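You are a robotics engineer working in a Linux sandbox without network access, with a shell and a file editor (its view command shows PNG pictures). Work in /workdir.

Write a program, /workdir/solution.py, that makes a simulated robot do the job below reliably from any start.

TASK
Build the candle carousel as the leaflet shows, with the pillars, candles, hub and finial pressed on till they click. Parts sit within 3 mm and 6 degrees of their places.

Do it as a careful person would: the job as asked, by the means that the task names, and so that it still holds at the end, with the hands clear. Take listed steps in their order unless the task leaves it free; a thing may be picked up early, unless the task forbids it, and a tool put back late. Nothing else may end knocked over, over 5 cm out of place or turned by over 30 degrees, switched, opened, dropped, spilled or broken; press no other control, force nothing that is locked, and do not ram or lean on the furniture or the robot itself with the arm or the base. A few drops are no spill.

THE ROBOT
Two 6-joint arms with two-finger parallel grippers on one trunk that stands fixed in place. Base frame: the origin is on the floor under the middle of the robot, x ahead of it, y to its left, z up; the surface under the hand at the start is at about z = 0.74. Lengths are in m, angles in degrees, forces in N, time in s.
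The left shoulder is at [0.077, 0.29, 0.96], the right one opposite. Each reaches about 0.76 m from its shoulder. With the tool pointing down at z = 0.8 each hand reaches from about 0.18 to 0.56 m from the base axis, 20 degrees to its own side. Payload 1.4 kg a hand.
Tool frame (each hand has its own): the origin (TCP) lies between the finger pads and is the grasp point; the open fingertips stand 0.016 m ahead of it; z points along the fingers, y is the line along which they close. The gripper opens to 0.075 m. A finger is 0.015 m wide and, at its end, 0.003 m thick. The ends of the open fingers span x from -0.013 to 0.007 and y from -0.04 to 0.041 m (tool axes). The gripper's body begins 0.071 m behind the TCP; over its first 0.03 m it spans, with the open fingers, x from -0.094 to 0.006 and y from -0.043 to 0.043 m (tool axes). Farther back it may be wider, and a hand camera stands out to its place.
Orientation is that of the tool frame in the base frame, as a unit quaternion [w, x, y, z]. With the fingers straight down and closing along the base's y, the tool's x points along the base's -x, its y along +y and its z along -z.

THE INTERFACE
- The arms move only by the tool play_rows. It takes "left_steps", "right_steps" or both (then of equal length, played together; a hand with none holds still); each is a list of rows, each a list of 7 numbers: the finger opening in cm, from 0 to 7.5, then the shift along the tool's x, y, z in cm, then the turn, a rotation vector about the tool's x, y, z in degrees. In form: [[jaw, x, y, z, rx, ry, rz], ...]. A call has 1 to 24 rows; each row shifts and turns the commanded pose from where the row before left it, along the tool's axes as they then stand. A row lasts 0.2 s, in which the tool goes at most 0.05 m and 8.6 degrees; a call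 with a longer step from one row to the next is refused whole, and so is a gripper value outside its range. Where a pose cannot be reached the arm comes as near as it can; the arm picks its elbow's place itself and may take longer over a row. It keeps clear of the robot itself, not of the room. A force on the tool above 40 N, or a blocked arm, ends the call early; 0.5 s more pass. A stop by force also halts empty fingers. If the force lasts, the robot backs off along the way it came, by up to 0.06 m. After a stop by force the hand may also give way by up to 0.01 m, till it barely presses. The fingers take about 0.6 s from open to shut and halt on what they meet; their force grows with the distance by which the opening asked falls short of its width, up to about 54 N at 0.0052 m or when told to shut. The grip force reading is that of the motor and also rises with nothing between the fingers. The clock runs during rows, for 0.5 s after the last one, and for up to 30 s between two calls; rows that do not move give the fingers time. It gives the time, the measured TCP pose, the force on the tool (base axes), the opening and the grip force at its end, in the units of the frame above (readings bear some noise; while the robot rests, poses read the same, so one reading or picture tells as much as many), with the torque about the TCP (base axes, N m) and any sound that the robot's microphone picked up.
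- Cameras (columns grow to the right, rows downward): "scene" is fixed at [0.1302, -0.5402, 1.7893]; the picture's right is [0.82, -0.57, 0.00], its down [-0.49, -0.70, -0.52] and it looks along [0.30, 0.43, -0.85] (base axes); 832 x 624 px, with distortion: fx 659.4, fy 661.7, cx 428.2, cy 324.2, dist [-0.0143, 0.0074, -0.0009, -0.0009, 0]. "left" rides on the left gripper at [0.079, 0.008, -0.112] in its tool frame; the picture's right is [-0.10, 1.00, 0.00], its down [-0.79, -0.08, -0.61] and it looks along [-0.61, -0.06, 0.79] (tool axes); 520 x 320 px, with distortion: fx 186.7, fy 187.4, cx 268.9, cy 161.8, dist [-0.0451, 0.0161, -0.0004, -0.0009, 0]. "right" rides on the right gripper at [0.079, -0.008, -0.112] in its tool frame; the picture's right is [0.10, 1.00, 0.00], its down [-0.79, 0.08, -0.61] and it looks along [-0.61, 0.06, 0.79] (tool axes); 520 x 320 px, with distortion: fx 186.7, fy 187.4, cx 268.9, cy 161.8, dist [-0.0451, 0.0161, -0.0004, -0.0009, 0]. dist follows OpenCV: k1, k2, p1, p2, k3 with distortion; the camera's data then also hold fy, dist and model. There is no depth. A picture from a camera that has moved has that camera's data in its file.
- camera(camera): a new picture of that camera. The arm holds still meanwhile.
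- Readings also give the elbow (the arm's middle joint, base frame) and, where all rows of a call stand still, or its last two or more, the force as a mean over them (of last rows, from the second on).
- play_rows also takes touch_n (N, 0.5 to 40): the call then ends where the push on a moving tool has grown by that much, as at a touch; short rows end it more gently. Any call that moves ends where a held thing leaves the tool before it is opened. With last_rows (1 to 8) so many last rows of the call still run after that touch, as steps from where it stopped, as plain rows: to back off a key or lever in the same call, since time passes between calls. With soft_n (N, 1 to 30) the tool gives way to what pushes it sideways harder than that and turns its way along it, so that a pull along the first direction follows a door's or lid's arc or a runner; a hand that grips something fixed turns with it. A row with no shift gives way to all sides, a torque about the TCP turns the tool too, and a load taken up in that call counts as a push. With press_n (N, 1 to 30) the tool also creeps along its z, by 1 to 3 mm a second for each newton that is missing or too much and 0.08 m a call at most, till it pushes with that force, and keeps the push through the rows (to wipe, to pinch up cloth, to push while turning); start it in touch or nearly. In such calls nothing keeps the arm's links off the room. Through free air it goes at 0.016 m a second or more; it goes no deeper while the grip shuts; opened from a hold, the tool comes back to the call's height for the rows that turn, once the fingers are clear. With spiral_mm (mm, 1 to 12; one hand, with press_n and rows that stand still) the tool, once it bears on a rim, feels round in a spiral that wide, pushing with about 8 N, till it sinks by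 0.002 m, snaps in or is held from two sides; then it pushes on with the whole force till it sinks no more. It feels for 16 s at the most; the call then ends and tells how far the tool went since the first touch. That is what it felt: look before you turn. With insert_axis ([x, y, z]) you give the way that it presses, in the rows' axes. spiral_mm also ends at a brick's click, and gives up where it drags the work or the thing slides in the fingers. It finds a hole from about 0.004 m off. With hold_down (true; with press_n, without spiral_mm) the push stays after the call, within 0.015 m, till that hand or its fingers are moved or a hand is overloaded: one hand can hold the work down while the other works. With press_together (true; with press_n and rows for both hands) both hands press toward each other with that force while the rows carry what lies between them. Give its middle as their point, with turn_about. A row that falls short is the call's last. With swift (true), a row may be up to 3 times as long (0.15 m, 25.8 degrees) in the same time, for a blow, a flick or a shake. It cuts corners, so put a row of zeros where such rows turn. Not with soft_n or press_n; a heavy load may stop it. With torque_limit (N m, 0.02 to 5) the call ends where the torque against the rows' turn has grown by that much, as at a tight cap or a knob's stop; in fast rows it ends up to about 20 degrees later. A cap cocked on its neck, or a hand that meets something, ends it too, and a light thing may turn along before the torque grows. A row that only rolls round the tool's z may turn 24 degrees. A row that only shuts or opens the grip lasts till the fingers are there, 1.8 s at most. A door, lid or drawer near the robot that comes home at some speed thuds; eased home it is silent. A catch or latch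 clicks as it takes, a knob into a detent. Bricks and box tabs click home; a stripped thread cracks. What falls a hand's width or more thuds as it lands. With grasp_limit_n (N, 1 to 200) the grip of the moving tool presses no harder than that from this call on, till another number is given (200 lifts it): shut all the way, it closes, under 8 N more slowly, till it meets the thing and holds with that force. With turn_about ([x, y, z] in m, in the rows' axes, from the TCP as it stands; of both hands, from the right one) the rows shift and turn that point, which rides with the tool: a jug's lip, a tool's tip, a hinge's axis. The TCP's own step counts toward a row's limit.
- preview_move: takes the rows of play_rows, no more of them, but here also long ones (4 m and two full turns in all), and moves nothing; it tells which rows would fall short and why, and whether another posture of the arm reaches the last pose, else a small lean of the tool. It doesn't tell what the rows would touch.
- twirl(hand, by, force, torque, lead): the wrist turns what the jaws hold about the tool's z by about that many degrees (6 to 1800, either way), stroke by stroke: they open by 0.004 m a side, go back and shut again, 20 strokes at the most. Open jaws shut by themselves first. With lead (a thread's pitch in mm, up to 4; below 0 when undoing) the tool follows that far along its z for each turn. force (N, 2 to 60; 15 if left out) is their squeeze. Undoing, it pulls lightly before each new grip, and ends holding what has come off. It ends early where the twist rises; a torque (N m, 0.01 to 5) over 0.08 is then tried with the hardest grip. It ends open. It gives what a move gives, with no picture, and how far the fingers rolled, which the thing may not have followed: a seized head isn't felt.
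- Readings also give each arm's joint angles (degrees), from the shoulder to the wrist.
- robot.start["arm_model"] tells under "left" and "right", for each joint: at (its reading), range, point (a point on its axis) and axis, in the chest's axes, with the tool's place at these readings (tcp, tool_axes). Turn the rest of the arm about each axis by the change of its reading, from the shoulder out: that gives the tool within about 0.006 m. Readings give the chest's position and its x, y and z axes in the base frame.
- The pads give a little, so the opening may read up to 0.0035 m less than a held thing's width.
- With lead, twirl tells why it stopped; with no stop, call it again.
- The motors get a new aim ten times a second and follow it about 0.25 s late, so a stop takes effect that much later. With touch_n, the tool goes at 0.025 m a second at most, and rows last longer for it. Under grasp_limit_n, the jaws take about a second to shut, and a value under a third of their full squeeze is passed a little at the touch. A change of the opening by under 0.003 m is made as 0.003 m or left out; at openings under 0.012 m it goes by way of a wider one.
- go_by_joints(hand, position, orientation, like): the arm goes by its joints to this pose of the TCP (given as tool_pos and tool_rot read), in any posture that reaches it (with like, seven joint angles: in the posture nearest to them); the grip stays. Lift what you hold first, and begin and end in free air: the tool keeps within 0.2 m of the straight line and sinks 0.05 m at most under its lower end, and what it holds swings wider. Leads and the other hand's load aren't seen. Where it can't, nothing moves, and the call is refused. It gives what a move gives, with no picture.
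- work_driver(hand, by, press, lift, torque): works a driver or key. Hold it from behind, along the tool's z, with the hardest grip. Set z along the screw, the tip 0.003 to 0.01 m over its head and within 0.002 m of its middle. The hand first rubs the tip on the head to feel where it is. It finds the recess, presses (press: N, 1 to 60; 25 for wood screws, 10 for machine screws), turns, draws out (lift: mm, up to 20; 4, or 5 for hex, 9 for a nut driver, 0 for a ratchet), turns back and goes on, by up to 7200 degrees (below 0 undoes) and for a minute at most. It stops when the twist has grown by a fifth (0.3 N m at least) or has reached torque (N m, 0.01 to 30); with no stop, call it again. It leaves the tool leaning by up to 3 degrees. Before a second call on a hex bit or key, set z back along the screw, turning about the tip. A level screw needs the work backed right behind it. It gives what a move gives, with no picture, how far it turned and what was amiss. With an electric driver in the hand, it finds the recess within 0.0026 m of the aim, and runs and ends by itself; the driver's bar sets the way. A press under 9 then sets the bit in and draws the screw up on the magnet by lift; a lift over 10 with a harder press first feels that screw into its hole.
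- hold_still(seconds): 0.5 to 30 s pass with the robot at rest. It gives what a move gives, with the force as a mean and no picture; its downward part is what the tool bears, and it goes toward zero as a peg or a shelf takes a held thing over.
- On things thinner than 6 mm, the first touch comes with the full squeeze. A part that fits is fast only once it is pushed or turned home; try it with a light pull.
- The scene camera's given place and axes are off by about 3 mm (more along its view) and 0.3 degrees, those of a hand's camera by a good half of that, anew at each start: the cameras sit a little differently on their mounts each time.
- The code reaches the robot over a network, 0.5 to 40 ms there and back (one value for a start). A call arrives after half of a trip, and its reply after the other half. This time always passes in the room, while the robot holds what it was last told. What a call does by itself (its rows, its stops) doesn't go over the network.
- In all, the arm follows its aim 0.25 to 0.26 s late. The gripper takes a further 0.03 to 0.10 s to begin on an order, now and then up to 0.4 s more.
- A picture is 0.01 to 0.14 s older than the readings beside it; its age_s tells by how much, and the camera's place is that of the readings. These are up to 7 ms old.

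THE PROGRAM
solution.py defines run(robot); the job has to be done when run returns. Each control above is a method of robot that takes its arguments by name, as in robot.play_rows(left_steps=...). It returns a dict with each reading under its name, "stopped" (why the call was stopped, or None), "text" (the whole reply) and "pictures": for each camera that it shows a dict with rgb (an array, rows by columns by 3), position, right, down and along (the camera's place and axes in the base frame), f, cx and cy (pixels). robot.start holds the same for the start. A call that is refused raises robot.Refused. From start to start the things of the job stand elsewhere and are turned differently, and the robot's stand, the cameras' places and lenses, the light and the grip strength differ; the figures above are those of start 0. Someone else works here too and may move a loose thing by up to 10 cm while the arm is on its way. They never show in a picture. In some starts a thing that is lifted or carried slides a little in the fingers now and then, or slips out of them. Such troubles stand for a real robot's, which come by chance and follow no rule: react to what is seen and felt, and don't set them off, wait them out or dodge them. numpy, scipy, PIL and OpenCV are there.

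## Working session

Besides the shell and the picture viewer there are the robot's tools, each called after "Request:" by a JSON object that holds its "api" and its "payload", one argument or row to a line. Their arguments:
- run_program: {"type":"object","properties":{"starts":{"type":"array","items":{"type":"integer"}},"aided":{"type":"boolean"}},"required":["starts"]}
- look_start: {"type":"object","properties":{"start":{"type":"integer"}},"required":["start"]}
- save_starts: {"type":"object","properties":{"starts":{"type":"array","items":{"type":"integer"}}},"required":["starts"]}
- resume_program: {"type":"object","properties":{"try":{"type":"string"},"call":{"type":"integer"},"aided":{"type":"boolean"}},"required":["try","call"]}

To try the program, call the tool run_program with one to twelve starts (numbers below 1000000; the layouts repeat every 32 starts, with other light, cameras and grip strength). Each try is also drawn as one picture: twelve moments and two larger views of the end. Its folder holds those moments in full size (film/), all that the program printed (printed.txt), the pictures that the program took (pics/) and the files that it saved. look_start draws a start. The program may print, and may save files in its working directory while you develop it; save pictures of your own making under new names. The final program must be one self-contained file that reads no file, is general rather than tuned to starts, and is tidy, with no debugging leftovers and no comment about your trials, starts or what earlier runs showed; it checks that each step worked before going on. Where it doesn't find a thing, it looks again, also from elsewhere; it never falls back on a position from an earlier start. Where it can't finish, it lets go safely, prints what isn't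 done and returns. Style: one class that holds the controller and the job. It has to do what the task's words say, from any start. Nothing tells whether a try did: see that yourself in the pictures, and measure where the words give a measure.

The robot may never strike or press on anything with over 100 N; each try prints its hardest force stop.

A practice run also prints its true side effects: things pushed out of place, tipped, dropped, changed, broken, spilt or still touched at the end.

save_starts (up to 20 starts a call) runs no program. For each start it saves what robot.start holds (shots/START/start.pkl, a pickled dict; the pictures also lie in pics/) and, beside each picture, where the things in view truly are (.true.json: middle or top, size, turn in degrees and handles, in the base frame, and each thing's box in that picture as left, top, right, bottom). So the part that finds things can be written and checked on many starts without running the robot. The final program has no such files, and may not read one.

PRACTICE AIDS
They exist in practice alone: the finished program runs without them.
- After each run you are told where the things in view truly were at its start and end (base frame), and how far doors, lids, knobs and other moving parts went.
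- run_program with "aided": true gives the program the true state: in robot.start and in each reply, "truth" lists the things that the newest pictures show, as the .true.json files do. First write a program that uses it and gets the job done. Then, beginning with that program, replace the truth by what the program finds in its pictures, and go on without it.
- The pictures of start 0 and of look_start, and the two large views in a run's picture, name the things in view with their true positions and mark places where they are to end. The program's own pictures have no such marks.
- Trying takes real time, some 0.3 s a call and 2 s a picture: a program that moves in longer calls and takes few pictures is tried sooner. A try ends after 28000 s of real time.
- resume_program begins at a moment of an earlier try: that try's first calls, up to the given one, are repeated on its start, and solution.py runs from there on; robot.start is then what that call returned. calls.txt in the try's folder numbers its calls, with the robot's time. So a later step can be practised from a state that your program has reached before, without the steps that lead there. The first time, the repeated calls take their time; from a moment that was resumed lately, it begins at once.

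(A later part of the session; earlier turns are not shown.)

```bash
cd /workdir; cat src/h_plan.py src/e2_grips.py
```

```text
    # ------------------------------------------------------------ choosing grips and places

    def rate(self, arm, tools, jaw, solids, place=None, own=(), ease=0):
        """The cost of each tool pose (for a part at some place), come to from above or behind; infinite if impossible.

        Setbacks narrow the margins, and so does `ease`, for a pose that was rated before and has only changed a little.
        """
        ease += min(self.setbacks, 4) / 6
        least_slack, least_room = max(2 - 2 * ease, -0.5) * DEG, (0.5 - 1.5 * ease) * MM
        rise, fussiness = (HOVER, 0) if place is None else (self.rise(place), (place.depth > 0) + place.clicks)
        costs, flat = np.full(tools.shape[:-2], np.inf), tools.reshape(-1, 4, 4)
        lowest = (flat[:, 2, :3] @ HAND_BALLS[:, :3].T + flat[:, 2, 3:] - HAND_BALLS[:, 3]).min(1)
        chosen = np.flatnonzero((lowest > TABLE_Z) & (joints_for(arm, flat)[1] > -4 * DEG))
        if len(chosen):
            both = np.stack([flat[chosen], backed(flat[chosen]), raised(flat[chosen], rise)])
            slack = joints_for(arm, reading_for(arm, both))[1].min(0)
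            chosen, both, slack = chosen[slack > least_slack], both[:, slack > least_slack], slack[slack > least_slack]
        if len(chosen):
            q, balls = joints_for(arm, both)[0], hand_balls(jaw)
            centres, radii = body_balls(arm, q[0], balls)
            room, roofed = clearance(centres, radii, solids + list(own), 0.5), np.zeros(len(chosen))
            for postures in q[1:]:
                clear = room > least_room
                room[clear] = np.minimum(room[clear], clearance(*body_balls(arm, postures[clear], balls), solids, 0.5))
            for back in (10 * MM, 22 * MM):
                clear = room > least_room
                withdrawn = centres[clear] - back * both[0, clear, None, :3, 2]
                room[clear] = np.minimum(room[clear], clearance(withdrawn, radii, solids + list(own), 0.5))
            roofed[room > least_room] = clearance(centres[room > least_room] + 0.11 * Z, radii, solids) < 0
            wrist = np.abs(q[0, :, 4] - math.pi / 2) / (70 * DEG)
            cost = 2 * np.exp(-slack / (6 * DEG)) + 3 * np.exp(-room / (3 * MM)) + 2 * wrist ** 4 + 2 * roofed
            cost += fussiness * np.maximum(softness(arm, q[0]) / MM - 6, 0) / 3.5
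            for failure in self.failures:
                apart = (both[0] - failure)[:, :3]
                cost += 3 * ((np.linalg.norm(apart[..., 3], axis=1) < 15 * MM) & (np.linalg.norm(apart, axis=(1, 2)) < 0.35))
            costs.reshape(-1)[chosen] = np.where(room > least_room, cost, np.inf)
        return costs

    def rise(self, place):
        """From how far above a part comes down to a place."""
        return HOVER + place.depth + ROD_OVER_PEGS * (place in self.seats["yoke"])

    def station(self, part, place, penalty=0.0, turn=0.0, wanted=None, solids=None):
        """Rate the wanted grips (by arm) on a part at a place, with the rotor turned so far."""
        holds = np.array([grip.hold for grip in GRIPS[part.kind]])
        wanted = np.ones((len(self.arms), len(holds)), bool) if wanted is None else wanted
        wanted = wanted & [place.host is None or not grip.askew for grip in GRIPS[part.kind]]
        T, solids = self.turning(turn) @ place.T, solids or self.solids(part, turn)
        tools = (T @ spin(KEYED.get(part.kind, ALL_ROUND)))[:, None] @ holds
        costs = np.full((len(self.arms), *tools.shape[:2]), np.inf)
        for arm, cost, chosen in zip(self.arms, costs, wanted):
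            cost[:, chosen] = self.rate(arm, tools[:, chosen], JAWS[part.kind], solids, place, [(part.shape, T)])
        return Station(place, turn, penalty, costs.min(1), tools[costs.argmin(1), np.arange(len(holds))])

    def grip_cost(self, part, T, solids):
        """The cost of the best grip on a part in this pose among these solids."""
        return (self.station(part, Place(None, T), solids=solids).costs + grip_table(part.kind)[0]).min()

    def spot(self, part):
        """The place at which a part is now."""
        return Place(part.parent, part.local)

    def vacant(self, kind):
        return [seat for seat in self.seats.get(kind, []) if all(thing.seat is not seat for thing in self.things)]

    def goals(self, kind):
        """The seats that may be filled next, with penalties and the turns of the rotor that come first."""
        seats = self.vacant(kind)
        if not any(thing.kind == POKED.get(kind) for thing in self.rotor()):
            furthest = max(seat.T[0, 3] for seat in seats)
            return [(seat, 30 * (furthest - seat.T[0, 3]) * (kind not in POKED), 0.0) for seat in seats]
        goals = []
        for yaw in ALL_ROUND if kind != "finial" else ALL_ROUND[:4] - 15 * DEG:
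            turn, seat = min(((wrap(yaw - yaw_of(seat.at)), seat) for seat in seats), key=lambda pair: abs(pair[0]))
            pokes = math.ceil(abs(turn) / POKE - 0.01)
            goals.append((seat, 1.2 * pokes, turn * (pokes > 0)))
        return goals

    def stops(self, part, count):
        """Places, with penalties, where a part can be set down to be gripped anew."""
        sockets = [Place(holder, at, SOCKET_DEPTHS[part.kind]) for name, at in SOCKETS.get(part.kind, [])
                   for holder in self.things if holder.kind == name
                   if part.kind != "pillar" or (part.kind, round(at[0, 3], 2)) in self.homes]
        stops = [(place, REGRIP + 1) for place in sockets
                 if self.gaps(part, raised(place.T, place.depth + 5 * MM)).min() > 2 * MM]
        rng, edge = np.random.default_rng(0), self.table[0, 0]
        for x, y, yaw in rng.uniform((edge + 0.03, -0.45, -math.pi), (0.62, 0.55, math.pi), (12 * count, 3)):
            *angles, penalty = STANDS[part.kind][rng.integers(len(STANDS[part.kind]))]
            T = pose((x, y, 0), about(Z, yaw)) @ resting(part.kind, *angles)
            if (len(stops) < count and apply(T, part.shape.edge_points)[:, 0].min() > edge + 0.02
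                    and self.gaps(part, T).min() > 20 * MM):
                stops.append((Place(None, T), REGRIP + penalty))
        return stops

    def drops(self, load, count):
        """Places close above the table, with penalties, where a load can be let go however it sits in the hand."""
        balls, places = hand_balls(JAWS[load.kind]), []
        for x, y, *angles in self.rng.uniform((self.table[0, 0] + 0.1, -0.4, -2, -0.3), (0.58, 0.5, 2, 1.1), (count, 4)):
            tool = pose((x, y, 0), hand_axes(*angles))
            underside = apply(tool @ load.local, load.shape.edge_points)[:, 2].min()
            lowest = min(underside, (apply(tool, balls[:, :3])[:, 2] - balls[:, 3]).min() - 3 * MM)
            T = raised(tool @ load.local, TABLE_Z - lowest)
            if self.gaps(load, T).min() > 30 * MM:
                places.append((Place(None, T), 200 * (underside - lowest)))
        return places

    def cheapest(self, part, start, stations, remaining):
        """The best move of a part to one of the stations, given what remains to be done from each."""
        best, (extra, after) = Move(), grip_table(part.kind)
        for station, rest in zip(stations, remaining):
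            costs = start.costs + extra + station.costs[:, after] + rest
            a, k = np.unravel_index(costs.argmin(), costs.shape)
            best = min(best, Move(costs[a, k], part, self.arms[a], GRIPS[part.kind][k], inv(part.T) @ start.tools[a, k],
                                  station.place, station.turn))
        return best

    def plan(self, part, count):
        """The first move of the cheapest way to seat a part, by way of at most two of so many stops."""
        start, (extra, after) = self.station(part, self.spot(part)), grip_table(part.kind)
        if np.isinf(start.costs).all():
            return Move()
        wanted = np.array([np.isin(np.arange(len(after)), after if count else after[np.isfinite(costs)])
                           for costs in start.costs])
        goals = [self.station(part, *goal, wanted) for goal in self.goals(part.kind)]
        stops, onward = [self.station(part, *stop) for stop in self.stops(part, count)] if count else [], []
        seating = np.min([goal.costs[:, after] + goal.penalty for goal in goals], 0)
        for _ in range(2):
            onward = [(stop.costs + extra + seating).min() + stop.penalty for stop in stops]
            seating = np.min([seating] + [stop.costs[:, after] + cost for stop, cost in zip(stops, onward)], 0)
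        return self.cheapest(part, start, goals + stops, [goal.penalty for goal in goals] + onward)

    def choose(self, parts):
        """The next move for one of some like parts; stops are only thought of when the direct ways are poor."""
        move = Move()
        for count, enough in ((0, 2.5), (40, 6.5), (200, 20)):
            for part in parts:
                if move.cost > enough * (1 + (count == 40 and part is not parts[0])):
                    move = min(move, self.plan(part, count))
        return move

    def destination(self, arm, wish):
        """The place, and the tool's pose there, for the load as it is held: the one wished for, its like or a stop."""
        part, solids = arm.load, self.solids(arm.load)
        spins = spin(KEYED.get(part.kind, np.arange(72) * 5 * DEG)) @ inv(part.local)
        square = part.kind != "vane" or abs(part.local[1, 1]) > math.cos(10 * DEG)
        likes = self.vacant(part.kind) if wish in self.seats[part.kind] else [wish] * (wish is not None)
        for places in (lambda: [(like, 3 * (like is not wish)) for like in likes], lambda: self.stops(part, 40),
                       lambda: self.stops(part, 200), lambda: self.drops(part, 200)):
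            best = Move()
            for place, penalty in places():
                if square or place.host is None:
                    costs = self.rate(arm, place.T @ spins, arm.opening + JAW_PLAY, solids, place, ease=1) + penalty
                    best = min(best, Move(costs.min(), hold=place.T @ spins[costs.argmin()], place=place))
            if best.cost < np.inf:
                return best.place, best.hold
        raise Trouble(f"there is no place for the {part.kind}")

    def clearing(self, last_chance):
        """A move that takes a part away from where the finished carousel would keep the hands from it."""
        base = self.first("base")
        fixtures = [(TRUNK, pose())] + [(thing.shape, thing.T) for thing in self.things if thing.kind not in SEATS]
        later = fixtures + [(OUTLINE, base.T)]
        for part in self.loose():
            if (part.kind in ("vane", "finial") and np.linalg.norm(part.T[:3, 3] - base.T[:3, 3]) < 0.3
                    and self.grip_cost(part, part.T, later) >= self.grip_cost(part, part.T, fixtures) + 2):
                stops = [self.station(part, *stop, solids=self.solids(part) + later) for stop in self.stops(part, 60)]
                move = self.cheapest(part, self.station(part, self.spot(part)), stops,
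                                     [stop.penalty + (stop.costs + grip_table(part.kind)[0]).min() for stop in stops])
                if not move.part and (last_chance or part.kind == "vane"):
                    move = self.plan_pinch(part, later)
                if move.part:
                    return move
        return None

    def stroke(self, waypoints):
        """The cost, arm and tool pose with which a shut gripper's tip best follows these (point, solids) pairs."""
        options = []
        for arm in self.arms:
            costs, tools = 1 + AXES[:, 2, 2], [pose(point) @ TOUCHES for point, _ in waypoints]
            for poses, (_, solids) in zip(tools, waypoints):
                able = np.isfinite(costs)
                costs[able] += self.rate(arm, poses[able], 0, solids) / len(waypoints)
            options.append(Move(costs.min(), arm=arm, hold=tools[0][costs.argmin()]))
        return min(options)

    def poke_point(self, thing, angle):
        """Where the fingertip is at this angle from a built-in tree or vane."""
        (radius, height, _, _), seat = POKES[thing.kind], thing.seat
        return apply(seat.host.T, polar(radius, math.atan2(seat.at[1, 3], seat.at[0, 3]) + angle, height))

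    def plan_poke(self, kind, turn):
        """The best way to turn the rotor so far by pushing one of its trees or vanes along."""
        lead, best = math.copysign(POKES[kind][2], turn), Move()
        for thing in self.rotor():
            if thing.kind == kind:
                best = min(best, replace(self.stroke([(self.poke_point(thing, angle - lead), self.solids(turn=angle))
                                                      for angle in np.linspace(0, turn + 0.3 * lead, 4)]), part=thing))
        return best

    def pinches(self, part):
        """The best few ways to set open jaws astride a part on the table, with nothing else between them."""
        solids, handles, moves = self.solids(part), np.array(HANDLES[part.kind]), []
        points = handles[:, :3] * MM
        for leaning in [np.zeros(3), *self.rng.normal(0, 4 * DEG, (8, 3))]:
            tools = pose(apply(part.T, points), rot(leaning))[:, None, None] @ PINCHES
            awry = handles[:, 3, None, None] * (tools[..., :3, 1] @ long_axis(part.kind, part.T)) ** 2 + [[0], [2]]
            for arm in self.arms:
                costs = self.rate(arm, tools, JAW_PLAY, solids) / 2 + awry + tools[..., 2, 1] ** 2
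                able = np.argsort(costs, None)[:min(np.isfinite(costs).sum(), 1500)]
                for jaw in (WIDE, 0.045, 0.026):
                    totals = costs.flat[able] + 15 * (WIDE - jaw) + self.rate(
                        arm, tools.reshape(-1, 4, 4)[able], jaw, solids, own=[(part.shape, part.T)]) / 2
                    for k in np.argsort(totals)[:min(np.isfinite(totals).sum(), 4)]:
                        index = np.unravel_index(able[k], costs.shape)
                        grip = pinch(part, tools[index], points[index[0]], jaw)
                        moves.append(Move(totals[k], part, arm, grip, grip.hold))
            if moves and min(moves).cost < 5:
                break
        return sorted(moves)[:12]

    def plan_pinch(self, part, bystanders):
        """The best way to take a part, however the jaws get it, to where it can be gripped among the bystanders."""
        moves, best = self.pinches(part) if part.parent is None else [], Move()
        stops = [stop for stop in self.stops(part, 60) if stop[0].host is None] if moves else []
        onward = np.array([penalty + self.grip_cost(part, place.T, bystanders) for place, penalty in stops])
        for move in moves if stops else ():
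            poses = np.array([place.T for place, _ in stops])[:, None] @ spin(KEYED.get(part.kind, ALL_ROUND))
            costs = onward + self.rate(move.arm, poses @ move.grip.becomes.hold, JAWS[part.kind], self.solids(part), ease=1).min(1)
            best = min(best, replace(move, cost=move.cost + costs.min(), place=stops[costs.argmin()][0]))
        return best
from e_body import *
# ---------------------------------------------------------------- ways to hold the parts, and their places

PITCHES = np.arange(-130, 131, 10) * DEG
JAW_PLAY, PAD_GIVE = 14 * MM, 1.3 * MM
SQUARE = 10.3 * MM     # the widest reading of jaws that hold a vane's bar by its faces
HOVER, GENTLE = 40 * MM, 10
ROD_TOP, ROD_OVER_PEGS, YOKE_TOP = 197 * MM * Z, 45 * MM, 157 * MM
KEYED = {kind: SYMMETRY[kind] for kind in ("vane", "yoke")}     # the other parts fit however they are spun


@dataclass(eq=False)
class Grip:
    """The tool's pose in the part's frame, the point between the pads, the part's width there, and a penalty.

    Jaws that shut a little askew on a part turn it, so that the grip becomes another. More askew they hold a
    bar by its edges, which only serves to move it about on the table. A pinch has an opening but no known width.
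    """
    hold: np.ndarray
    point: np.ndarray
    width: float
    cost: float
    askew: bool = False
    becomes: "Grip" = None
    opening: float = None


def grips_at(point, width, depth, cost=0.0, heading=0.0, roll=0.0):
    """Grips at all pitches on a point (mm) that lies `depth` ahead of the TCP."""
    point = np.array(point) * MM
    holds = pose(point, about(X, roll) @ hand_axes(heading, PITCHES)) @ pose((2 * MM, 0, -depth * MM))
    return [Grip(hold, point, width * MM, cost, roll != 0) for hold in holds]


def vane_grips():
    grips = []
    for heading in (0, math.pi):
        for x, depth, cost in ((8, 9, 0), (8, 12, 0.3), (21, 9, 0.3), (21, 12, 0.6), (34, 13, 1.5)):
            square = grips_at((x, 0, 5.4), 9.8, depth, cost, heading)[6:21]
            grips += square
            for side in (-1, 1) if depth > 9 else ():
                rolling = grips_at((x, 0, 5.4), 9.8, depth, cost + 0.8, heading, side * 15 * DEG)[6:21]
                grips += [replace(grip, becomes=other) for grip, other in zip(rolling, square)]
                grips += grips_at((x, 0, 5.4), 13.8, depth, cost + 0.8, heading, side * 30 * DEG)[6:21]
    return grips


def yoke_grips():
    grips = [grip for heading in ALL_ROUND[:8] for grip in grips_at((0, 0, 19), 27.4, 9, 0, heading)]
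    grips += [grip for turn in (-90, 90) for grip in grips_at((0, 45, 7), 29.6, 11, 0.8, turn * DEG)]
    return grips + [grip for heading in ALL_ROUND for grip in grips_at((0, 73, 6), 28, 12, 3, heading)[7:20]]


GRIPS = {
    "turntable": grips_at((0, 0, 100), 14.2, 3) + grips_at((0, 0, 123), 16.2, 3, 0.1) + grips_at((0, 0, 165), 7.4, 3, 0.6),
    "tree": grips_at((0, 0, 24), 24, 7) + grips_at((0, 0, 37), 22, 7, 0.3) + grips_at((0, 0, 22), 24, 11.5, 0.6),
    "pillar": grips_at((0, 0, 85), 15.8, 3) + grips_at((0, 0, 110), 16.5, 3, 0.3) + grips_at((0, 0, 78), 16.4, 12, 1),
    "candle": grips_at((0, 0, 45), 13.8, 3) + grips_at((0, 0, 57), 13.8, 6, 0.3) + grips_at((0, 0, 45), 13.8, 13, 1),
    "yoke": yoke_grips(),
    "hub": grips_at((0, 0, 20), 56, 7),
    "vane": vane_grips(),
    "finial": grips_at((0, 0, 21), 18.6, 7) + grips_at((0, 0, 21), 18.6, 10.5, 0.2) + grips_at((0, 0, 20), 18.6, 13, 0.8),
}
JAWS = {kind: min(max(grip.width for grip in grips if not grip.askew) + JAW_PLAY, 0.075) for kind, grips in GRIPS.items()}


@functools.cache
def grip_table(kind):
    """For each grip on a kind of part: its penalty, and the index of the grip that it becomes."""
    index = {grip: k for k, grip in enumerate(GRIPS[kind])}
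    return np.array([grip.cost for grip in index]), np.array([index[grip.becomes or grip] for grip in index])


def long_axis(kind, T):
    return T[:3, 0 if kind == "vane" else 2]


def pinch(part, tool, point, opening):
    """The grip of a tool astride a point of a part. Shutting, the jaws turn a lying part square to themselves."""
    across, hold = np.cross(Z, long_axis(part.kind, part.T)), inv(part.T) @ tool
    turn = wrap(math.atan2(tool[1, 1], tool[0, 1]) - math.atan2(across[1], across[0]), math.pi) * (across @ across > 0.5)
    turned = pose(apply(part.T, point)) @ spin(turn) @ pose(R=part.T[:3, :3]) @ pose(-point)
    return Grip(hold, point, None, 0, True, Grip(inv(turned) @ tool, point, None, 0), opening)


def backed(tools, distance=HOVER):
    return tools @ pose(-distance * Z)


@dataclass(eq=False)
class Place:
    """A pose for a part on a host (or on the table), reached `depth` below its first touch and with some force."""
    host: Frame
    at: np.ndarray
    depth: float = 0
    force: float = 1

    @property
    def clicks(self):
        return self.force > 6

    @property
    def forces(self):
        """With which a part is pressed here, one after the other."""
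        return self.force + 4 * np.arange(4 if self.clicks else int(self.force > 0))

    @property
    def T(self):
        return self.at if self.host is None else self.host.T @ self.at

    def height(self, part):
        return (inv(self.T) @ part.T)[2, 3]


def spots(places, z):
    return [pose(np.array([*place, z]) * MM) for place in places]


# In the leaflet's order: what bears each kind of part, where, how deep it goes in, and how hard it is pushed.
SEATS = {"turntable": ("base", spots([(0, 0)], 4.3), 20 * MM, 2),
         "tree": ("turntable", list(spin(THIRDS) @ spots(TREE_SPOTS[:1], 24.2)), 8.3 * MM, 1),
         "pillar": ("base", spots(PILLAR_SPOTS, 6.6), 8.8 * MM, 13),
         "candle": ("base", spots(CUP_SPOTS, 19), 12 * MM, 16),
         "yoke": ("base", spots([(0, 0)], 147.3), 9.8 * MM, 0),
         "hub": ("turntable", spots([(0, 0)], 186.5), 11.8 * MM, 15),
         "vane": ("hub", list(spin(SIXTHS) @ spots([(18.9, 0)], 29.2)), 12 * MM, 2.5),
         "finial": ("hub", spots([(0, 0)], 29.2), 11.5 * MM, 14)}
SUNK, PROUD = 4.5 * MM, 2.2 * MM     # how deep a part is surely in its hole, and how high surely not home
POKED = {"tree": "tree", "vane": "vane", "finial": "vane"}     # by what the rotor is turned for each kind of part
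# In the host's frame: the radius and height at which a fingertip pokes, and its lead at the start and at the touch.
POKES = {"tree": (38 * MM, 37 * MM, 55 * DEG, 28 * DEG), "vane": (50 * MM, 27 * MM, 28 * DEG, 11 * DEG)}
# Points at which the parts can be pinched, in mm, and how much it matters there that the jaws come square.
HANDLES = {"vane": [(7, 0, 5.4, 14), (22, 0, 5.4, 4), (66, 0, 5.4, 10)], "hub": [(0, 0, 20, 4)],
           "yoke": [(*polar(73, a + 90 * DEG, 5), 4) for a in THIRDS], "turntable": [(0, 0, 100, 4), (0, 0, 170, 4)],
           "tree": [(0, 0, 15, 8), (0, 0, 30, 4), (0, 0, 45, 14)], "pillar": [(0, 0, z, 4) for z in (25, 75, 125)],
           "candle": [(0, 0, 20, 4), (0, 0, 50, 4)], "finial": [(0, 0, 7, 12), (0, 0, 20, 5)]}
OUTLINE = make_shape(lathe([(0, 115), (92, 106), (92, 88), (172, 88), (172, 28), (214, 28), (214, 130), (240, 130)], DARK), [], 20)
SOCKET_DEPTHS = {"pillar": 8.5 * MM, "tree": 8.6 * MM, "candle": 13 * MM, "turntable": 23 * MM, "vane": 12 * MM}
# Roll and pitch in which a part can be set down on the table, with a penalty.
STANDS = {"turntable": [(0, 25, 3)], "tree": [(0, 97.5, 1)], "pillar": [(0, 90, 3)], "candle": [(0, 0, 1), (0, 90, 3)],
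          "yoke": [(0, 0, 0)], "hub": [(0, 0, 0)], "vane": [(-30, 8, 0)], "finial": [(0, 0, 1), (0, 85, 1)]}

TIPS = {"vane": -12 * MM * Z}
SEARCH = [polar(1.1 * MM * math.sqrt(k), 2.4 * k) for k in (0, 0, *range(2, 18))]
IN_HAND = np.array([1 * MM, 0.4 * MM, 1 * MM, 1 * DEG, 2.5 * DEG, 1 * DEG])
SLIDE = np.array([9 * MM, 0, 9 * MM, 0, 20 * DEG, 0])
GUIDED = spread(0.2, 0.1, 0.1, 3)      # the turntable's play under the yoke
FIRM = spread(0.2, 0.15, 0.1, 0.3)
PLAY = {"base": spread(0.7, 0, 0, 0.4), "turntable": spread(0.2, 1.5, 0.1, 3), "tree": spread(0.3, 1.5, 0.1, 1),
        "yoke": spread(0.5, 0.3, 0.3, 0.4), "vane": spread(0.3, 1.5, 0.2, 2), "candle": spread(0.2, 0.5, 0.1, 1),
        "finial": spread(0.2, 1, 0.1, 1)} | dict.fromkeys(("tray", "rack", "block"), spread(2, 0, 0, 1.5))

# Tool poses in which the shut fingertips' lowest point, or a point just within the pads' lower rim, lies at the origin.
AXES = (hand_axes(ALL_ROUND[:, None, None], PITCHES[9:22, None]) @ about(Z, np.arange(-3, 4) * 30 * DEG)).reshape(-1, 3, 3)
TIP_BALLS = AXES @ hand_balls(0)[hand_balls(0)[:, 2] > 14 * MM, :3].T
TOUCHES = pose(2 * MM * Z - TIP_BALLS[np.arange(len(AXES)), :, TIP_BALLS[:, 2].argmin(1)], AXES)
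UPWARD = unit(AXES[:, 2] * (1, 0, 1))
PINCHES = np.array([pose(np.zeros(3), AXES) @ pose(((1.3, 0, -16) + UPWARD * (5 - depth, 0, -depth)) * MM) for depth in (7, 3.5)])
```

```bash
cd /workdir; cat src/g_find.py src/e_body.py
```

```text
    # ------------------------------------------------------------ finding things

    def note(self, *a): pass

    def measure_table(self, view):
        """Widen the table's known bounds to where the picture shows its top."""
        grid = np.stack(np.meshgrid(np.arange(0.1, 1.1, 0.005), np.arange(-0.8, 0.95, 0.005), TABLE_Z, indexing="ij"), -1)[:, :, 0]
        pixels = project(view, grid)
        green = (sample(SHARES[colour_codes(view), TABLE], pixels) > 0.95) & in_picture(view, pixels)
        inner = grid[green & (green.sum(0) > 20) & (green.sum(1) > 20)[:, None]][:, :2]
        self.table = np.array([np.vstack([self.table[:1], inner]).min(0), np.vstack([self.table[1:], inner]).max(0)])

    def perches(self, kind):
        """Whether things of this kind may lie on top of others."""
        return kind in PERCHING or kind in self.fallen

    def suppose(self, thing, T, holder=None):
        """Take a loose thing to be about there: in a holder, on the bare table, or perched on something."""
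        if holder is not None:
            return self.assume(thing, T, holder, spread(0.5, 2, 0.3, 5), TIPS.get(thing.kind, np.zeros(3)))
        if self.perches(thing.kind) and self.gaps(thing, T).min() < 6 * MM:
            return self.assume(thing, T, None, spread(6, 8, 5))
        self.assume(thing, T, None, spread(6, 0, 0, 8) if thing.kind in FLAT and tilt_of(T) < DEG else spread(6, 1.5, 0.5, 8))

    def gaps(self, thing, T):
        """How far points of a thing in this pose are from the other things."""
        points = apply(T, surface(thing.kind)[0])
        return np.min([np.ones(len(points))] + [
            distance(other.shape, apply(inv(other.T), points)) for other in self.things if other is not thing
            and np.linalg.norm(other.T[:3, 3] - T[:3, 3]) < 2 * (other.shape.radius + thing.shape.radius)], 0)

    def topples(self, thing, T):
        """Whether nothing would keep a thing in this pose."""
        points = apply(T, surface(thing.kind)[0])
        borne = points[(points[:, 2] < TABLE_Z + 8 * MM) | (self.gaps(thing, T) < 8 * MM)] - apply(T, thing.shape.centre)
        return not len(borne) or (borne @ about(Z, ALL_ROUND)[:, 0].T).max(0).min() < -10 * MM

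    def sight(self, canvas, T, holder, size):
        """Fit the probe to the picture from this pose on, and tell how well a patch of that size bears it out."""
        probe = self.probe
        self.suppose(probe, T, holder)
        share, count = agreement(self.fit([canvas.view], [probe], [probe], (4, 3, 2, 1.5))[0])
        (gain,), (seen,), (area,), hits = *colour_fit(canvas, probe.kind, probe.T[None]), share * count
        self.tried.append((probe.kind, share, count, gain / area, gain/max(seen,size,1), area, holder is not None, probe.T))
        middle = apply(probe.T, probe.shape.centre)[:2]
        if (middle < self.table[0] - 20 * MM).any() or middle[1] > self.table[1, 1] + 20 * MM:
            return Sighting()
        if count < 12 or gain < (0.05 * seen if holder else max(0.25 * seen, 0.2 * area)):
            return Sighting()
        share += 0.6 * max(gain / max(area, size) - 0.45, 0)
        if holder is None:
            share *= (1 - 2 * (self.gaps(probe, probe.T) < -2.5 * MM).mean()) * (1 - 0.3 * self.topples(probe, probe.T))
        return Sighting(max(share, 0) ** 2 * gain, share, probe.T, holder, size, hits)

    def best_sighting(self, canvas, poses, holder, size):
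        """The best that can be made of some guessed poses."""
        kind, best, tried = self.probe.kind, Sighting(), []
        gains, seen, areas = colour_fit(canvas, kind, np.array(poses))
        for k in np.argsort(-gains):
            if best.share > 1.05 and kind not in self.fallen or len(tried) >= 10 or gains[k] < max((0.05 if holder else 0.2) * areas[k], 0.7 * gains.max()):
                break
            if not any(alike(kind, poses[k], other) for other in tried):
                best = max(best, self.sight(canvas, poses[k], holder, size))
                tried += [poses[k], self.probe.T]
        turns = TURNS.get(kind, ()) if best.share > 0.3 else ()
        return max([best] + [self.sight(canvas, best.T @ spin(turn * DEG), holder, size) for turn in turns])

    def sightings(self, canvas, kind):
        """Things of one kind that a picture shows, in holders and lying about, as long as more turn up."""
        self.probe.kind, self.probe.shape, fresh = kind, SHAPES[kind], True
        sockets = [([holder.T @ at], holder, 0) for name, at in SOCKETS.get(kind, []) for holder in self.things
                   if holder.kind == name]
        sockets += [([seat.T], seat.host, 0) for seat in self.vacant(kind) if seat in self.served]
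        rests = RESTS[kind] + FALLS.get(kind, []) * (kind in self.fallen)
        while fresh:
            fresh, patches = False, ((guesses(canvas, kind, rests, self.perches(kind), blob, self.rng), None, len(blob))
                                     for blob in blobs(canvas, kind))
            for batches in (sockets, patches):
                least = 0.7 if kind in PERCHING else 0.6
                for sighting in sorted((self.best_sighting(canvas, *batch) for batch in batches), key=lambda s: -s.share):
                    if sighting.share > least and self.sight(canvas, sighting.T, sighting.holder, sighting.size).share > least:
                        fresh = batches is patches
                        paint(canvas, [self.probe])
                        yield sighting

    def check_built(self, view):
        """Notice when a picture shows that the rotor has spun or that a built-in part has left its seat."""
        built = [thing for thing in self.built() if thing.parent is thing.seat.host]
        if not built or not shows(view, self.first("base"), 0.4):
            return
        share, count = agreement(view.cache["found"], *(thing for thing in built if thing.kind in POKES))
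        if count > 15 and share < 0.35:
            self.jostle(self.first("turntable"))
            self.find_spin(view, self.first("turntable"), math.pi, 0.3 * count + 5)
            self.align(view)
        for thing in built:
            share, count = agreement(view.cache["found"], thing)
            if count > 25 and share < 0.2 and len(self.riders(thing)) == 1:
                others = [other for other in self.things if other is not thing] + self.robot_parts
                (gain,), _, (area,) = colour_fit(make_canvas(view, others, self.table), thing.kind, thing.T[None])
                self.note("GONE?", thing.kind, "%.2f/%d %.2f" % (share, count, gain / area), thing.T[:3, 3] / MM)
                if gain < -0.3 * area:
                    self.lose(thing)

    def resettle(self, view, thing, sighting):
        """Take a thing, with what is built onto it, to be where it has been sighted."""
        if not alike(thing.kind, sighting.T, thing.T):
            self.restless.add(thing)
        self.suppose(thing, nearest_turn(sighting.T, thing.T, SYMMETRY.get(thing.kind)), sighting.holder)
        self.homes.add((thing.kind, round(thing.anchor[0, 3], 2)))
        self.learn(*self.fit([view], [thing], [thing], (2, 1.5))[1])
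        for part in self.built() if thing.kind == "base" else ():
            self.pin(part, part.seat)

    def review(self, view, suspect=None):
        """Search a picture for what is missing, and for loose things that are suspect or do not show where they should."""
        self.measure_table(view)
        self.check_built(view)
        if self.first("leaflet") in self.things:
            beneath = inv(self.first("leaflet").T)
            self.things = [thing for thing in self.things if thing.kind == "leaflet" or thing not in self.loose()
                           or apply(beneath, thing.T[:3, 3])[0] < 0.02 or abs(apply(beneath, thing.T[:3, 3])[1]) > 0.23]
        shares = {o.thing: agreement([o]) for o in view.cache.get("found", ())}
        doubted = {thing: share for thing, (share, count) in shares.items()
                   if thing in self.loose() and count >= 12 and (share < 0.6 or thing is suspect)}
        if not doubted and len(self.things) == len(self.kit):
            return
        self.things = [thing for thing in self.things if thing not in doubted]
        canvas = make_canvas(view, self.things + self.robot_parts, self.table)
        for kind in KIT:
            unsure = []
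            for thing in (thing for thing in doubted if thing.kind == kind):
                (gain,), (seen,), (area,) = colour_fit(canvas, kind, thing.T[None])
                self.note("DOUBT", kind, "%.2f/%d" % shares[thing], "%.2f %.2f" % (gain / area, seen / area), thing.T[:3, 3] / MM)
                if seen < 0.3 * area and gain > -0.15 * area:
                    self.things.append(thing)
                    paint(canvas, [thing])
                elif gain > -0.15 * area:
                    unsure.append(thing)
            missing = [thing for thing in self.kit if thing.kind == kind and thing not in self.things + unsure]
            sightings = self.sightings(canvas, kind)
            while missing + unsure and (sighting := next(sightings, None)):
                middle = apply(sighting.T, SHAPES[kind].centre)
                near = [one for one in unsure if np.linalg.norm(apply(one.T, one.shape.centre) - middle) < 30 * MM]
                for thing in (near or missing or sorted(unsure, key=doubted.get) * bool(sighting.share > 0.9))[:1]:
                    self.note("SIGHT", kind, "%.2f" % sighting.share, "was %.2f" % doubted[thing] if thing in doubted else "new", sighting.T[:3, 3] / MM, bool(sighting.holder), gap(thing.T, sighting.T)[:3] / MM if thing in doubted else "")
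                    if thing in missing or sighting.share > doubted[thing] + 0.3 or not alike(kind, sighting.T, thing.T):
                        self.resettle(view, thing, sighting)
                    thing.seat = next((seat for seat in self.vacant(kind) if seat.host is sighting.holder
                                       and np.linalg.norm(gap(seat.T, thing.T)[:3]) < seat.depth - 3 * MM), None)
                    self.things.append(thing)
                    (missing if thing in missing else unsure).remove(thing)
            self.things += unsure
            paint(canvas, unsure)

    def creeping(self):
        """Bring the estimate up to date with the fixed camera. Returns the vanes that keep moving by themselves."""
        self.review(self.look())
        if any(thing.kind == "vane" for thing in self.restless):
            self.restless.clear()
            self.read(self.robot.hold_still(seconds=6))
            self.review(self.look())
        vanes, self.restless = [part for part in self.loose() if part.kind == "vane" and part in self.restless], set()
        return vanes

    def loose(self):
        """The known things that are neither built in nor held."""
        return [thing for thing in self.things if thing.seat is None and all(thing is not arm.load for arm in self.arms)]

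    def vantage(self, arm, point, distance, floor=0.0, along=Z):
        """A clear pose, with the hand above some height, from which the arm's camera sees a point, best along a line."""
        count, camera = 1500, arm.camera.local
        tools = pose(np.zeros(3), hand_axes(self.rng.uniform(-math.pi, math.pi, count), self.rng.uniform(-0.4, 1.1, count)))
        aims = tools[:, :3, :3] @ camera[:3, :3] @ unit(np.array([0, -0.35, 1]))
        lengths = distance * self.rng.uniform(0.8, 1.5, count)
        tools[:, :3, 3] = point - lengths[:, None] * aims - tools[:, :3, :3] @ camera[:3, 3]
        q, slack = joints_for(arm, tools)
        costs = 5 * lengths - 2 * np.abs(aims @ along) + 0.5 * np.abs(q - arm.joints) @ LEVERS
        balls, solids = hand_balls(max(arm.jaw, arm.opening)), self.solids()
        screens = [(thing.shape, thing.T) for thing in self.things + self.robot_parts
                   if thing.parent is not arm.hand]
        for k in np.argsort(costs):
            if (slack[k] > 8 * DEG and apply(tools[k], balls[:, :3])[:, 2].min() > floor
                    and self.room(arm, q[k:k + 1], balls, solids)[0] > 25 * MM
                    and cast(screens, point - lengths[k] * aims[k], aims[k:k + 1])[0][0] > 0.8 * lengths[k]):
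                return tools[k]
        raise Trouble(f"the {arm.name} camera cannot see there")

    def survey(self):
        """Find the kit with the fixed camera, then with the hands' cameras, which also sets the arms right."""
        self.review(self.picture())
        for arm in self.arms:
            self.park(arm)
        self.review(self.look())
        for arm in self.arms:
            for x, y in SURVEY:
                self.travel(arm, self.vantage(arm, np.array([self.table[0, 0] + x, -SIDE[arm.name] * y, TABLE_Z]), 0.36, 0.97))
                self.review(self.look(arm))
            self.park(arm)
        for kind in KIT:
            if kind in ("leaflet", "base") or kind in SEATS:
                self.search(kind, 6 if kind != "base" else 20)

    def search(self, kind, views):
        """Look for the missing things of a kind near where they were last, and from elsewhere."""
        for count in range(views):
            missing = [thing for thing in self.kit if thing.kind == kind and thing not in self.things]
            if not missing:
                return
            point = np.r_[self.rng.uniform(self.table[0] + 0.05, np.minimum(self.table[1], 0.8) - 0.08), TABLE_Z]
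            if missing[0].T[2, 3] > 0 and count % 3 != 2 and count < 9:
                point[:2] = missing[0].T[:2, 3] + self.rng.normal(0, 0.015 * count, 2)
            arm = self.arms[int(point[1] < self.rng.uniform(-0.1, 0.15))]
            self.note("SEARCH", kind, point / MM, arm.name)
            try:
                self.engage(arm, WIDE)
                self.travel(arm, self.vantage(arm, point, 0.25, 0.86 if kind in PERCHING else 0.97))
                self.review(self.look(arm))
            except Trouble:
                self.review(self.look())
        self.setbacks += views // 5
from d2_detect import *
# ---------------------------------------------------------------- the robot's body and its clearance

# Sections of a finger in mm: z, the range of x, and how far its faces lie outside the jaw's gap.
FINGER = np.array([(16, -6.3, 3.8, 0, 3.3), (-5, -22.4, 3, 0, 7.3), (-53.5, -76, 7.8, 4.9, 21), (-72, -90, 8, 5, 23)])
TRUNK = make_shape([cone for y in (-300, 300) for cone in lathe([(858, 50), (990, 50)], DARK, (60, y))],
                   [box(-100, 173, -444, 444, 804, 858, DARK)], 100)
FAR = 0.04      # a clearance that counts as free


def finger_shape(sign):
    rings = [[(x0, sign * inner, z), (x1, sign * inner, z), (x1, sign * outer, z), (x0, sign * outer, z)]
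             for z, x0, x1, inner, outer in FINGER]
    return make_shape([], [(np.array(b + a), DARK) for a, b in zip(rings, rings[1:])], 2)


def finger_balls():
    """Balls (x, y, z, radius) that fill the finger on the +y side of a shut gripper."""
    balls = []
    for z in (14.3, 10, 5, -1, -8, -17, -28, -42, -60):
        x0, x1, inner, outer = (np.interp(-z, -FINGER[:, 0], column) for column in FINGER.T[1:])
        radius = (outer - inner) / 2
        count = round((x1 - x0) / (2 * radius + 3)) + 1
        balls += [(x, inner + radius, z, radius) for x in np.linspace(x0 + radius, x1 - radius, count)]
    return np.array(balls + [(-84, 14, -66, 16)]) * MM


FINGER_SHAPES = [finger_shape(1), finger_shape(-1)]
PALM_SHAPE = make_shape([], [box(-94, 6, -43, 43, -100, -64, DARK)], 4)
FINGER_BALLS = finger_balls()
HAND_BALLS = np.array([(x, y, -84, 22) for x in (-82, -57, -32, -8) for y in (-33, -11, 11, 33)]
                      + [(-44, 0, z, 36) for z in (-115, -145, -175)]
                      + [(x, 0, -122, 14) for x in (0, 20, 40, 60)] + [(85, 0, -120, 27)]) * MM


def hand_balls(opening):
    finger = FINGER_BALLS + [0, opening / 2, 0, 0]
    return np.vstack([finger, finger * [1, -1, 1, 1], HAND_BALLS])


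def load_balls(load):
    """Balls on the edges of a held thing, in tool axes."""
    points = outline_points(load.shape, X)[0]
    points = points[np.unique((points / (7 * MM)).round(), axis=0, return_index=True)[1]]
    return np.c_[apply(load.local, points), np.full(len(points), 2 * MM)]


def body_balls(arm, q, balls):
    """Centres (posture by ball) and radii of the balls that ride on the tool and of those on the links."""
    points, axes, T = linkage(arm, q)
    shoulder, elbow, knuckle, centre = (points[:, k] for k in (1, 2, 3, 4))
    links = [(elbow + share * (shoulder - elbow), 55) for share in (0, 0.3)]
    links += [(knuckle + share * (elbow - knuckle), 50) for share in (0, 0.25, 0.5, 0.75)]
    motor = -0.055 * SIDE[arm.name] * axes[:, 4]
    links += [(centre + motor, 42), ((centre + knuckle) / 2 + motor, 42)]
    riding = balls[:, :3] @ T[:, :3, :3].transpose(0, 2, 1) + T[:, None, :3, 3]
    return (np.concatenate([riding, np.stack([p for p, _ in links], 1)], 1),
            np.r_[balls[:, 3], [r * MM for _, r in links]])


def distance(shape, points):
    """How far points in its own frame lie outside a shape (an underestimate near sharp corners)."""
    best = np.full(len(points), np.inf)
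    radial = {}
    for x, y, z0, z1, r0, r1, material in shape.cones:
        if material != HOLE:
            if (x, y) not in radial:
                radial[x, y] = np.hypot(points[:, 0] - x, points[:, 1] - y)
            level = np.clip(points[:, 2], z0, z1)
            out, over = radial[x, y] - r0 - (r1 - r0) * (level - z0) / (z1 - z0), np.abs(points[:, 2] - level)
            best = np.minimum(best, np.where(over > 0, np.hypot(np.maximum(out, 0), over), np.maximum(out, level - z1)))
    for planes in shape.planes[shape.hull_material != HOLE]:
        best = np.minimum(best, (points @ planes[:, :3].T + planes[:, 3]).max(1))
    return best


def clearance(centres, radii, solids, bulk_weight=1.0):
    """For each posture, the least gap (up to FAR) between its balls and the table or the (shape, pose) pairs.

    The gaps of the big balls, which model the robot roughly, may be made to count for less.
    """
    gaps = np.minimum(centres[..., 2] - TABLE_Z - radii, FAR)
    flat, radii = centres.reshape(-1, 3), np.broadcast_to(radii, gaps.shape).ravel()
    gaps, xs = gaps.ravel(), np.ascontiguousarray(flat.T)
    for shape, T in solids:
        outline = apply(T, shape.edge_points)
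        low, high = outline.min(0) - FAR, outline.max(0) + FAR
        near = np.flatnonzero((xs[2] - radii < high[2]) & (np.abs(2 * xs[1] - low[1] - high[1])
                                                          < high[1] - low[1] + 2 * radii))
        near = near[np.abs(2 * xs[0, near] - low[0] - high[0]) < high[0] - low[0] + 2 * radii[near]]
        if len(near):
            gaps[near] = np.minimum(gaps[near], distance(shape, apply(inv(T), flat[near])) - radii[near])
    gaps = np.where((radii > 15 * MM) & (gaps < FAR), bulk_weight * gaps, gaps)
    return gaps.reshape(centres.shape[:2]).min(1)


PARKED = np.array([-55, -5, 75, 65, 90, 0]) * DEG
BULK = np.array([(0, 0, -10, 50), (-45, 0, -65, 75), (-44, 0, -150, 45), (85, 0, -120, 35)]) * MM


def stride_for(room):
    return np.clip(0.008 + 0.9 * room, 0.01, 0.042)


def posture_path(arm, corners):
    """Postures along straight lines in joint space, and a length in which the tool's turn counts too."""
    q = np.vstack([corners[0]] + [np.linspace(a, b, math.ceil(np.abs((b - a) * LEVERS).sum() / 0.025) + 2)[1:]
                                  for a, b in zip(corners, corners[1:])])
    T = linkage(arm, q)[2]
    turns = np.linalg.norm(np.diff(T[:, :3, :3], axis=0), axis=(1, 2)) / math.sqrt(2)
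    steps = np.maximum(np.linalg.norm(np.diff(T[:, :3, 3], axis=0), axis=1), 0.3 * turns)
    return q, np.r_[0, np.cumsum(np.maximum(steps, 0.2 * np.abs(np.diff(q, axis=0)).max(1)) + 1e-6)]


LEVERS = np.array([0.5, 0.4, 0.35, 0.2, 0.15, 0.1])


def via_postures(arm, start, goal, rng):
    """Batches of ever more roundabout choices of postures to pass between two poses."""
    def within_reach(*tools):
        q, slack = joints_for(arm, np.array(tools))
        return [list(q)] if slack.min() > 3 * DEG else []

    def lifted(T, height, back):
        return raised(T, height) @ pose(-back * Z)

    plans = [[]]
    for top in (0, 0.87, 0.95, 1.02):
        for back in (0, 0.06):
            plans += within_reach(*(lifted(T, max(0.03, top - T[2, 3] - back), back) for T in (start, goal)))
    yield plans
    ends = joints_for(arm, np.array([start, goal]))[0]
    for _ in range(8):
        plans = []
        for _ in range(40):
            aside = [pose(polar(*rng.uniform(0, (0.14 * rng.integers(2), 6.3, 0.02)))) @ T for T in (start, goal)]
            out, back = (sum(within_reach(T) + within_reach(lifted(T, *rng.uniform(0, (0.2, 0.1)))), []) for T in aside)
            middle = ends[0] + rng.random(6) * (ends[1] - ends[0]) + rng.normal(0, 12 * DEG, 6)
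            middle[1:3] += rng.random() * (PARKED[1:3] - middle[1:3])
            middle = np.clip(middle, JOINT_RANGE[:, 0] + 8 * DEG, JOINT_RANGE[:, 1] - 8 * DEG)
            plans.append(out + [middle] * rng.integers(2) + back[::-1])
        yield plans
```

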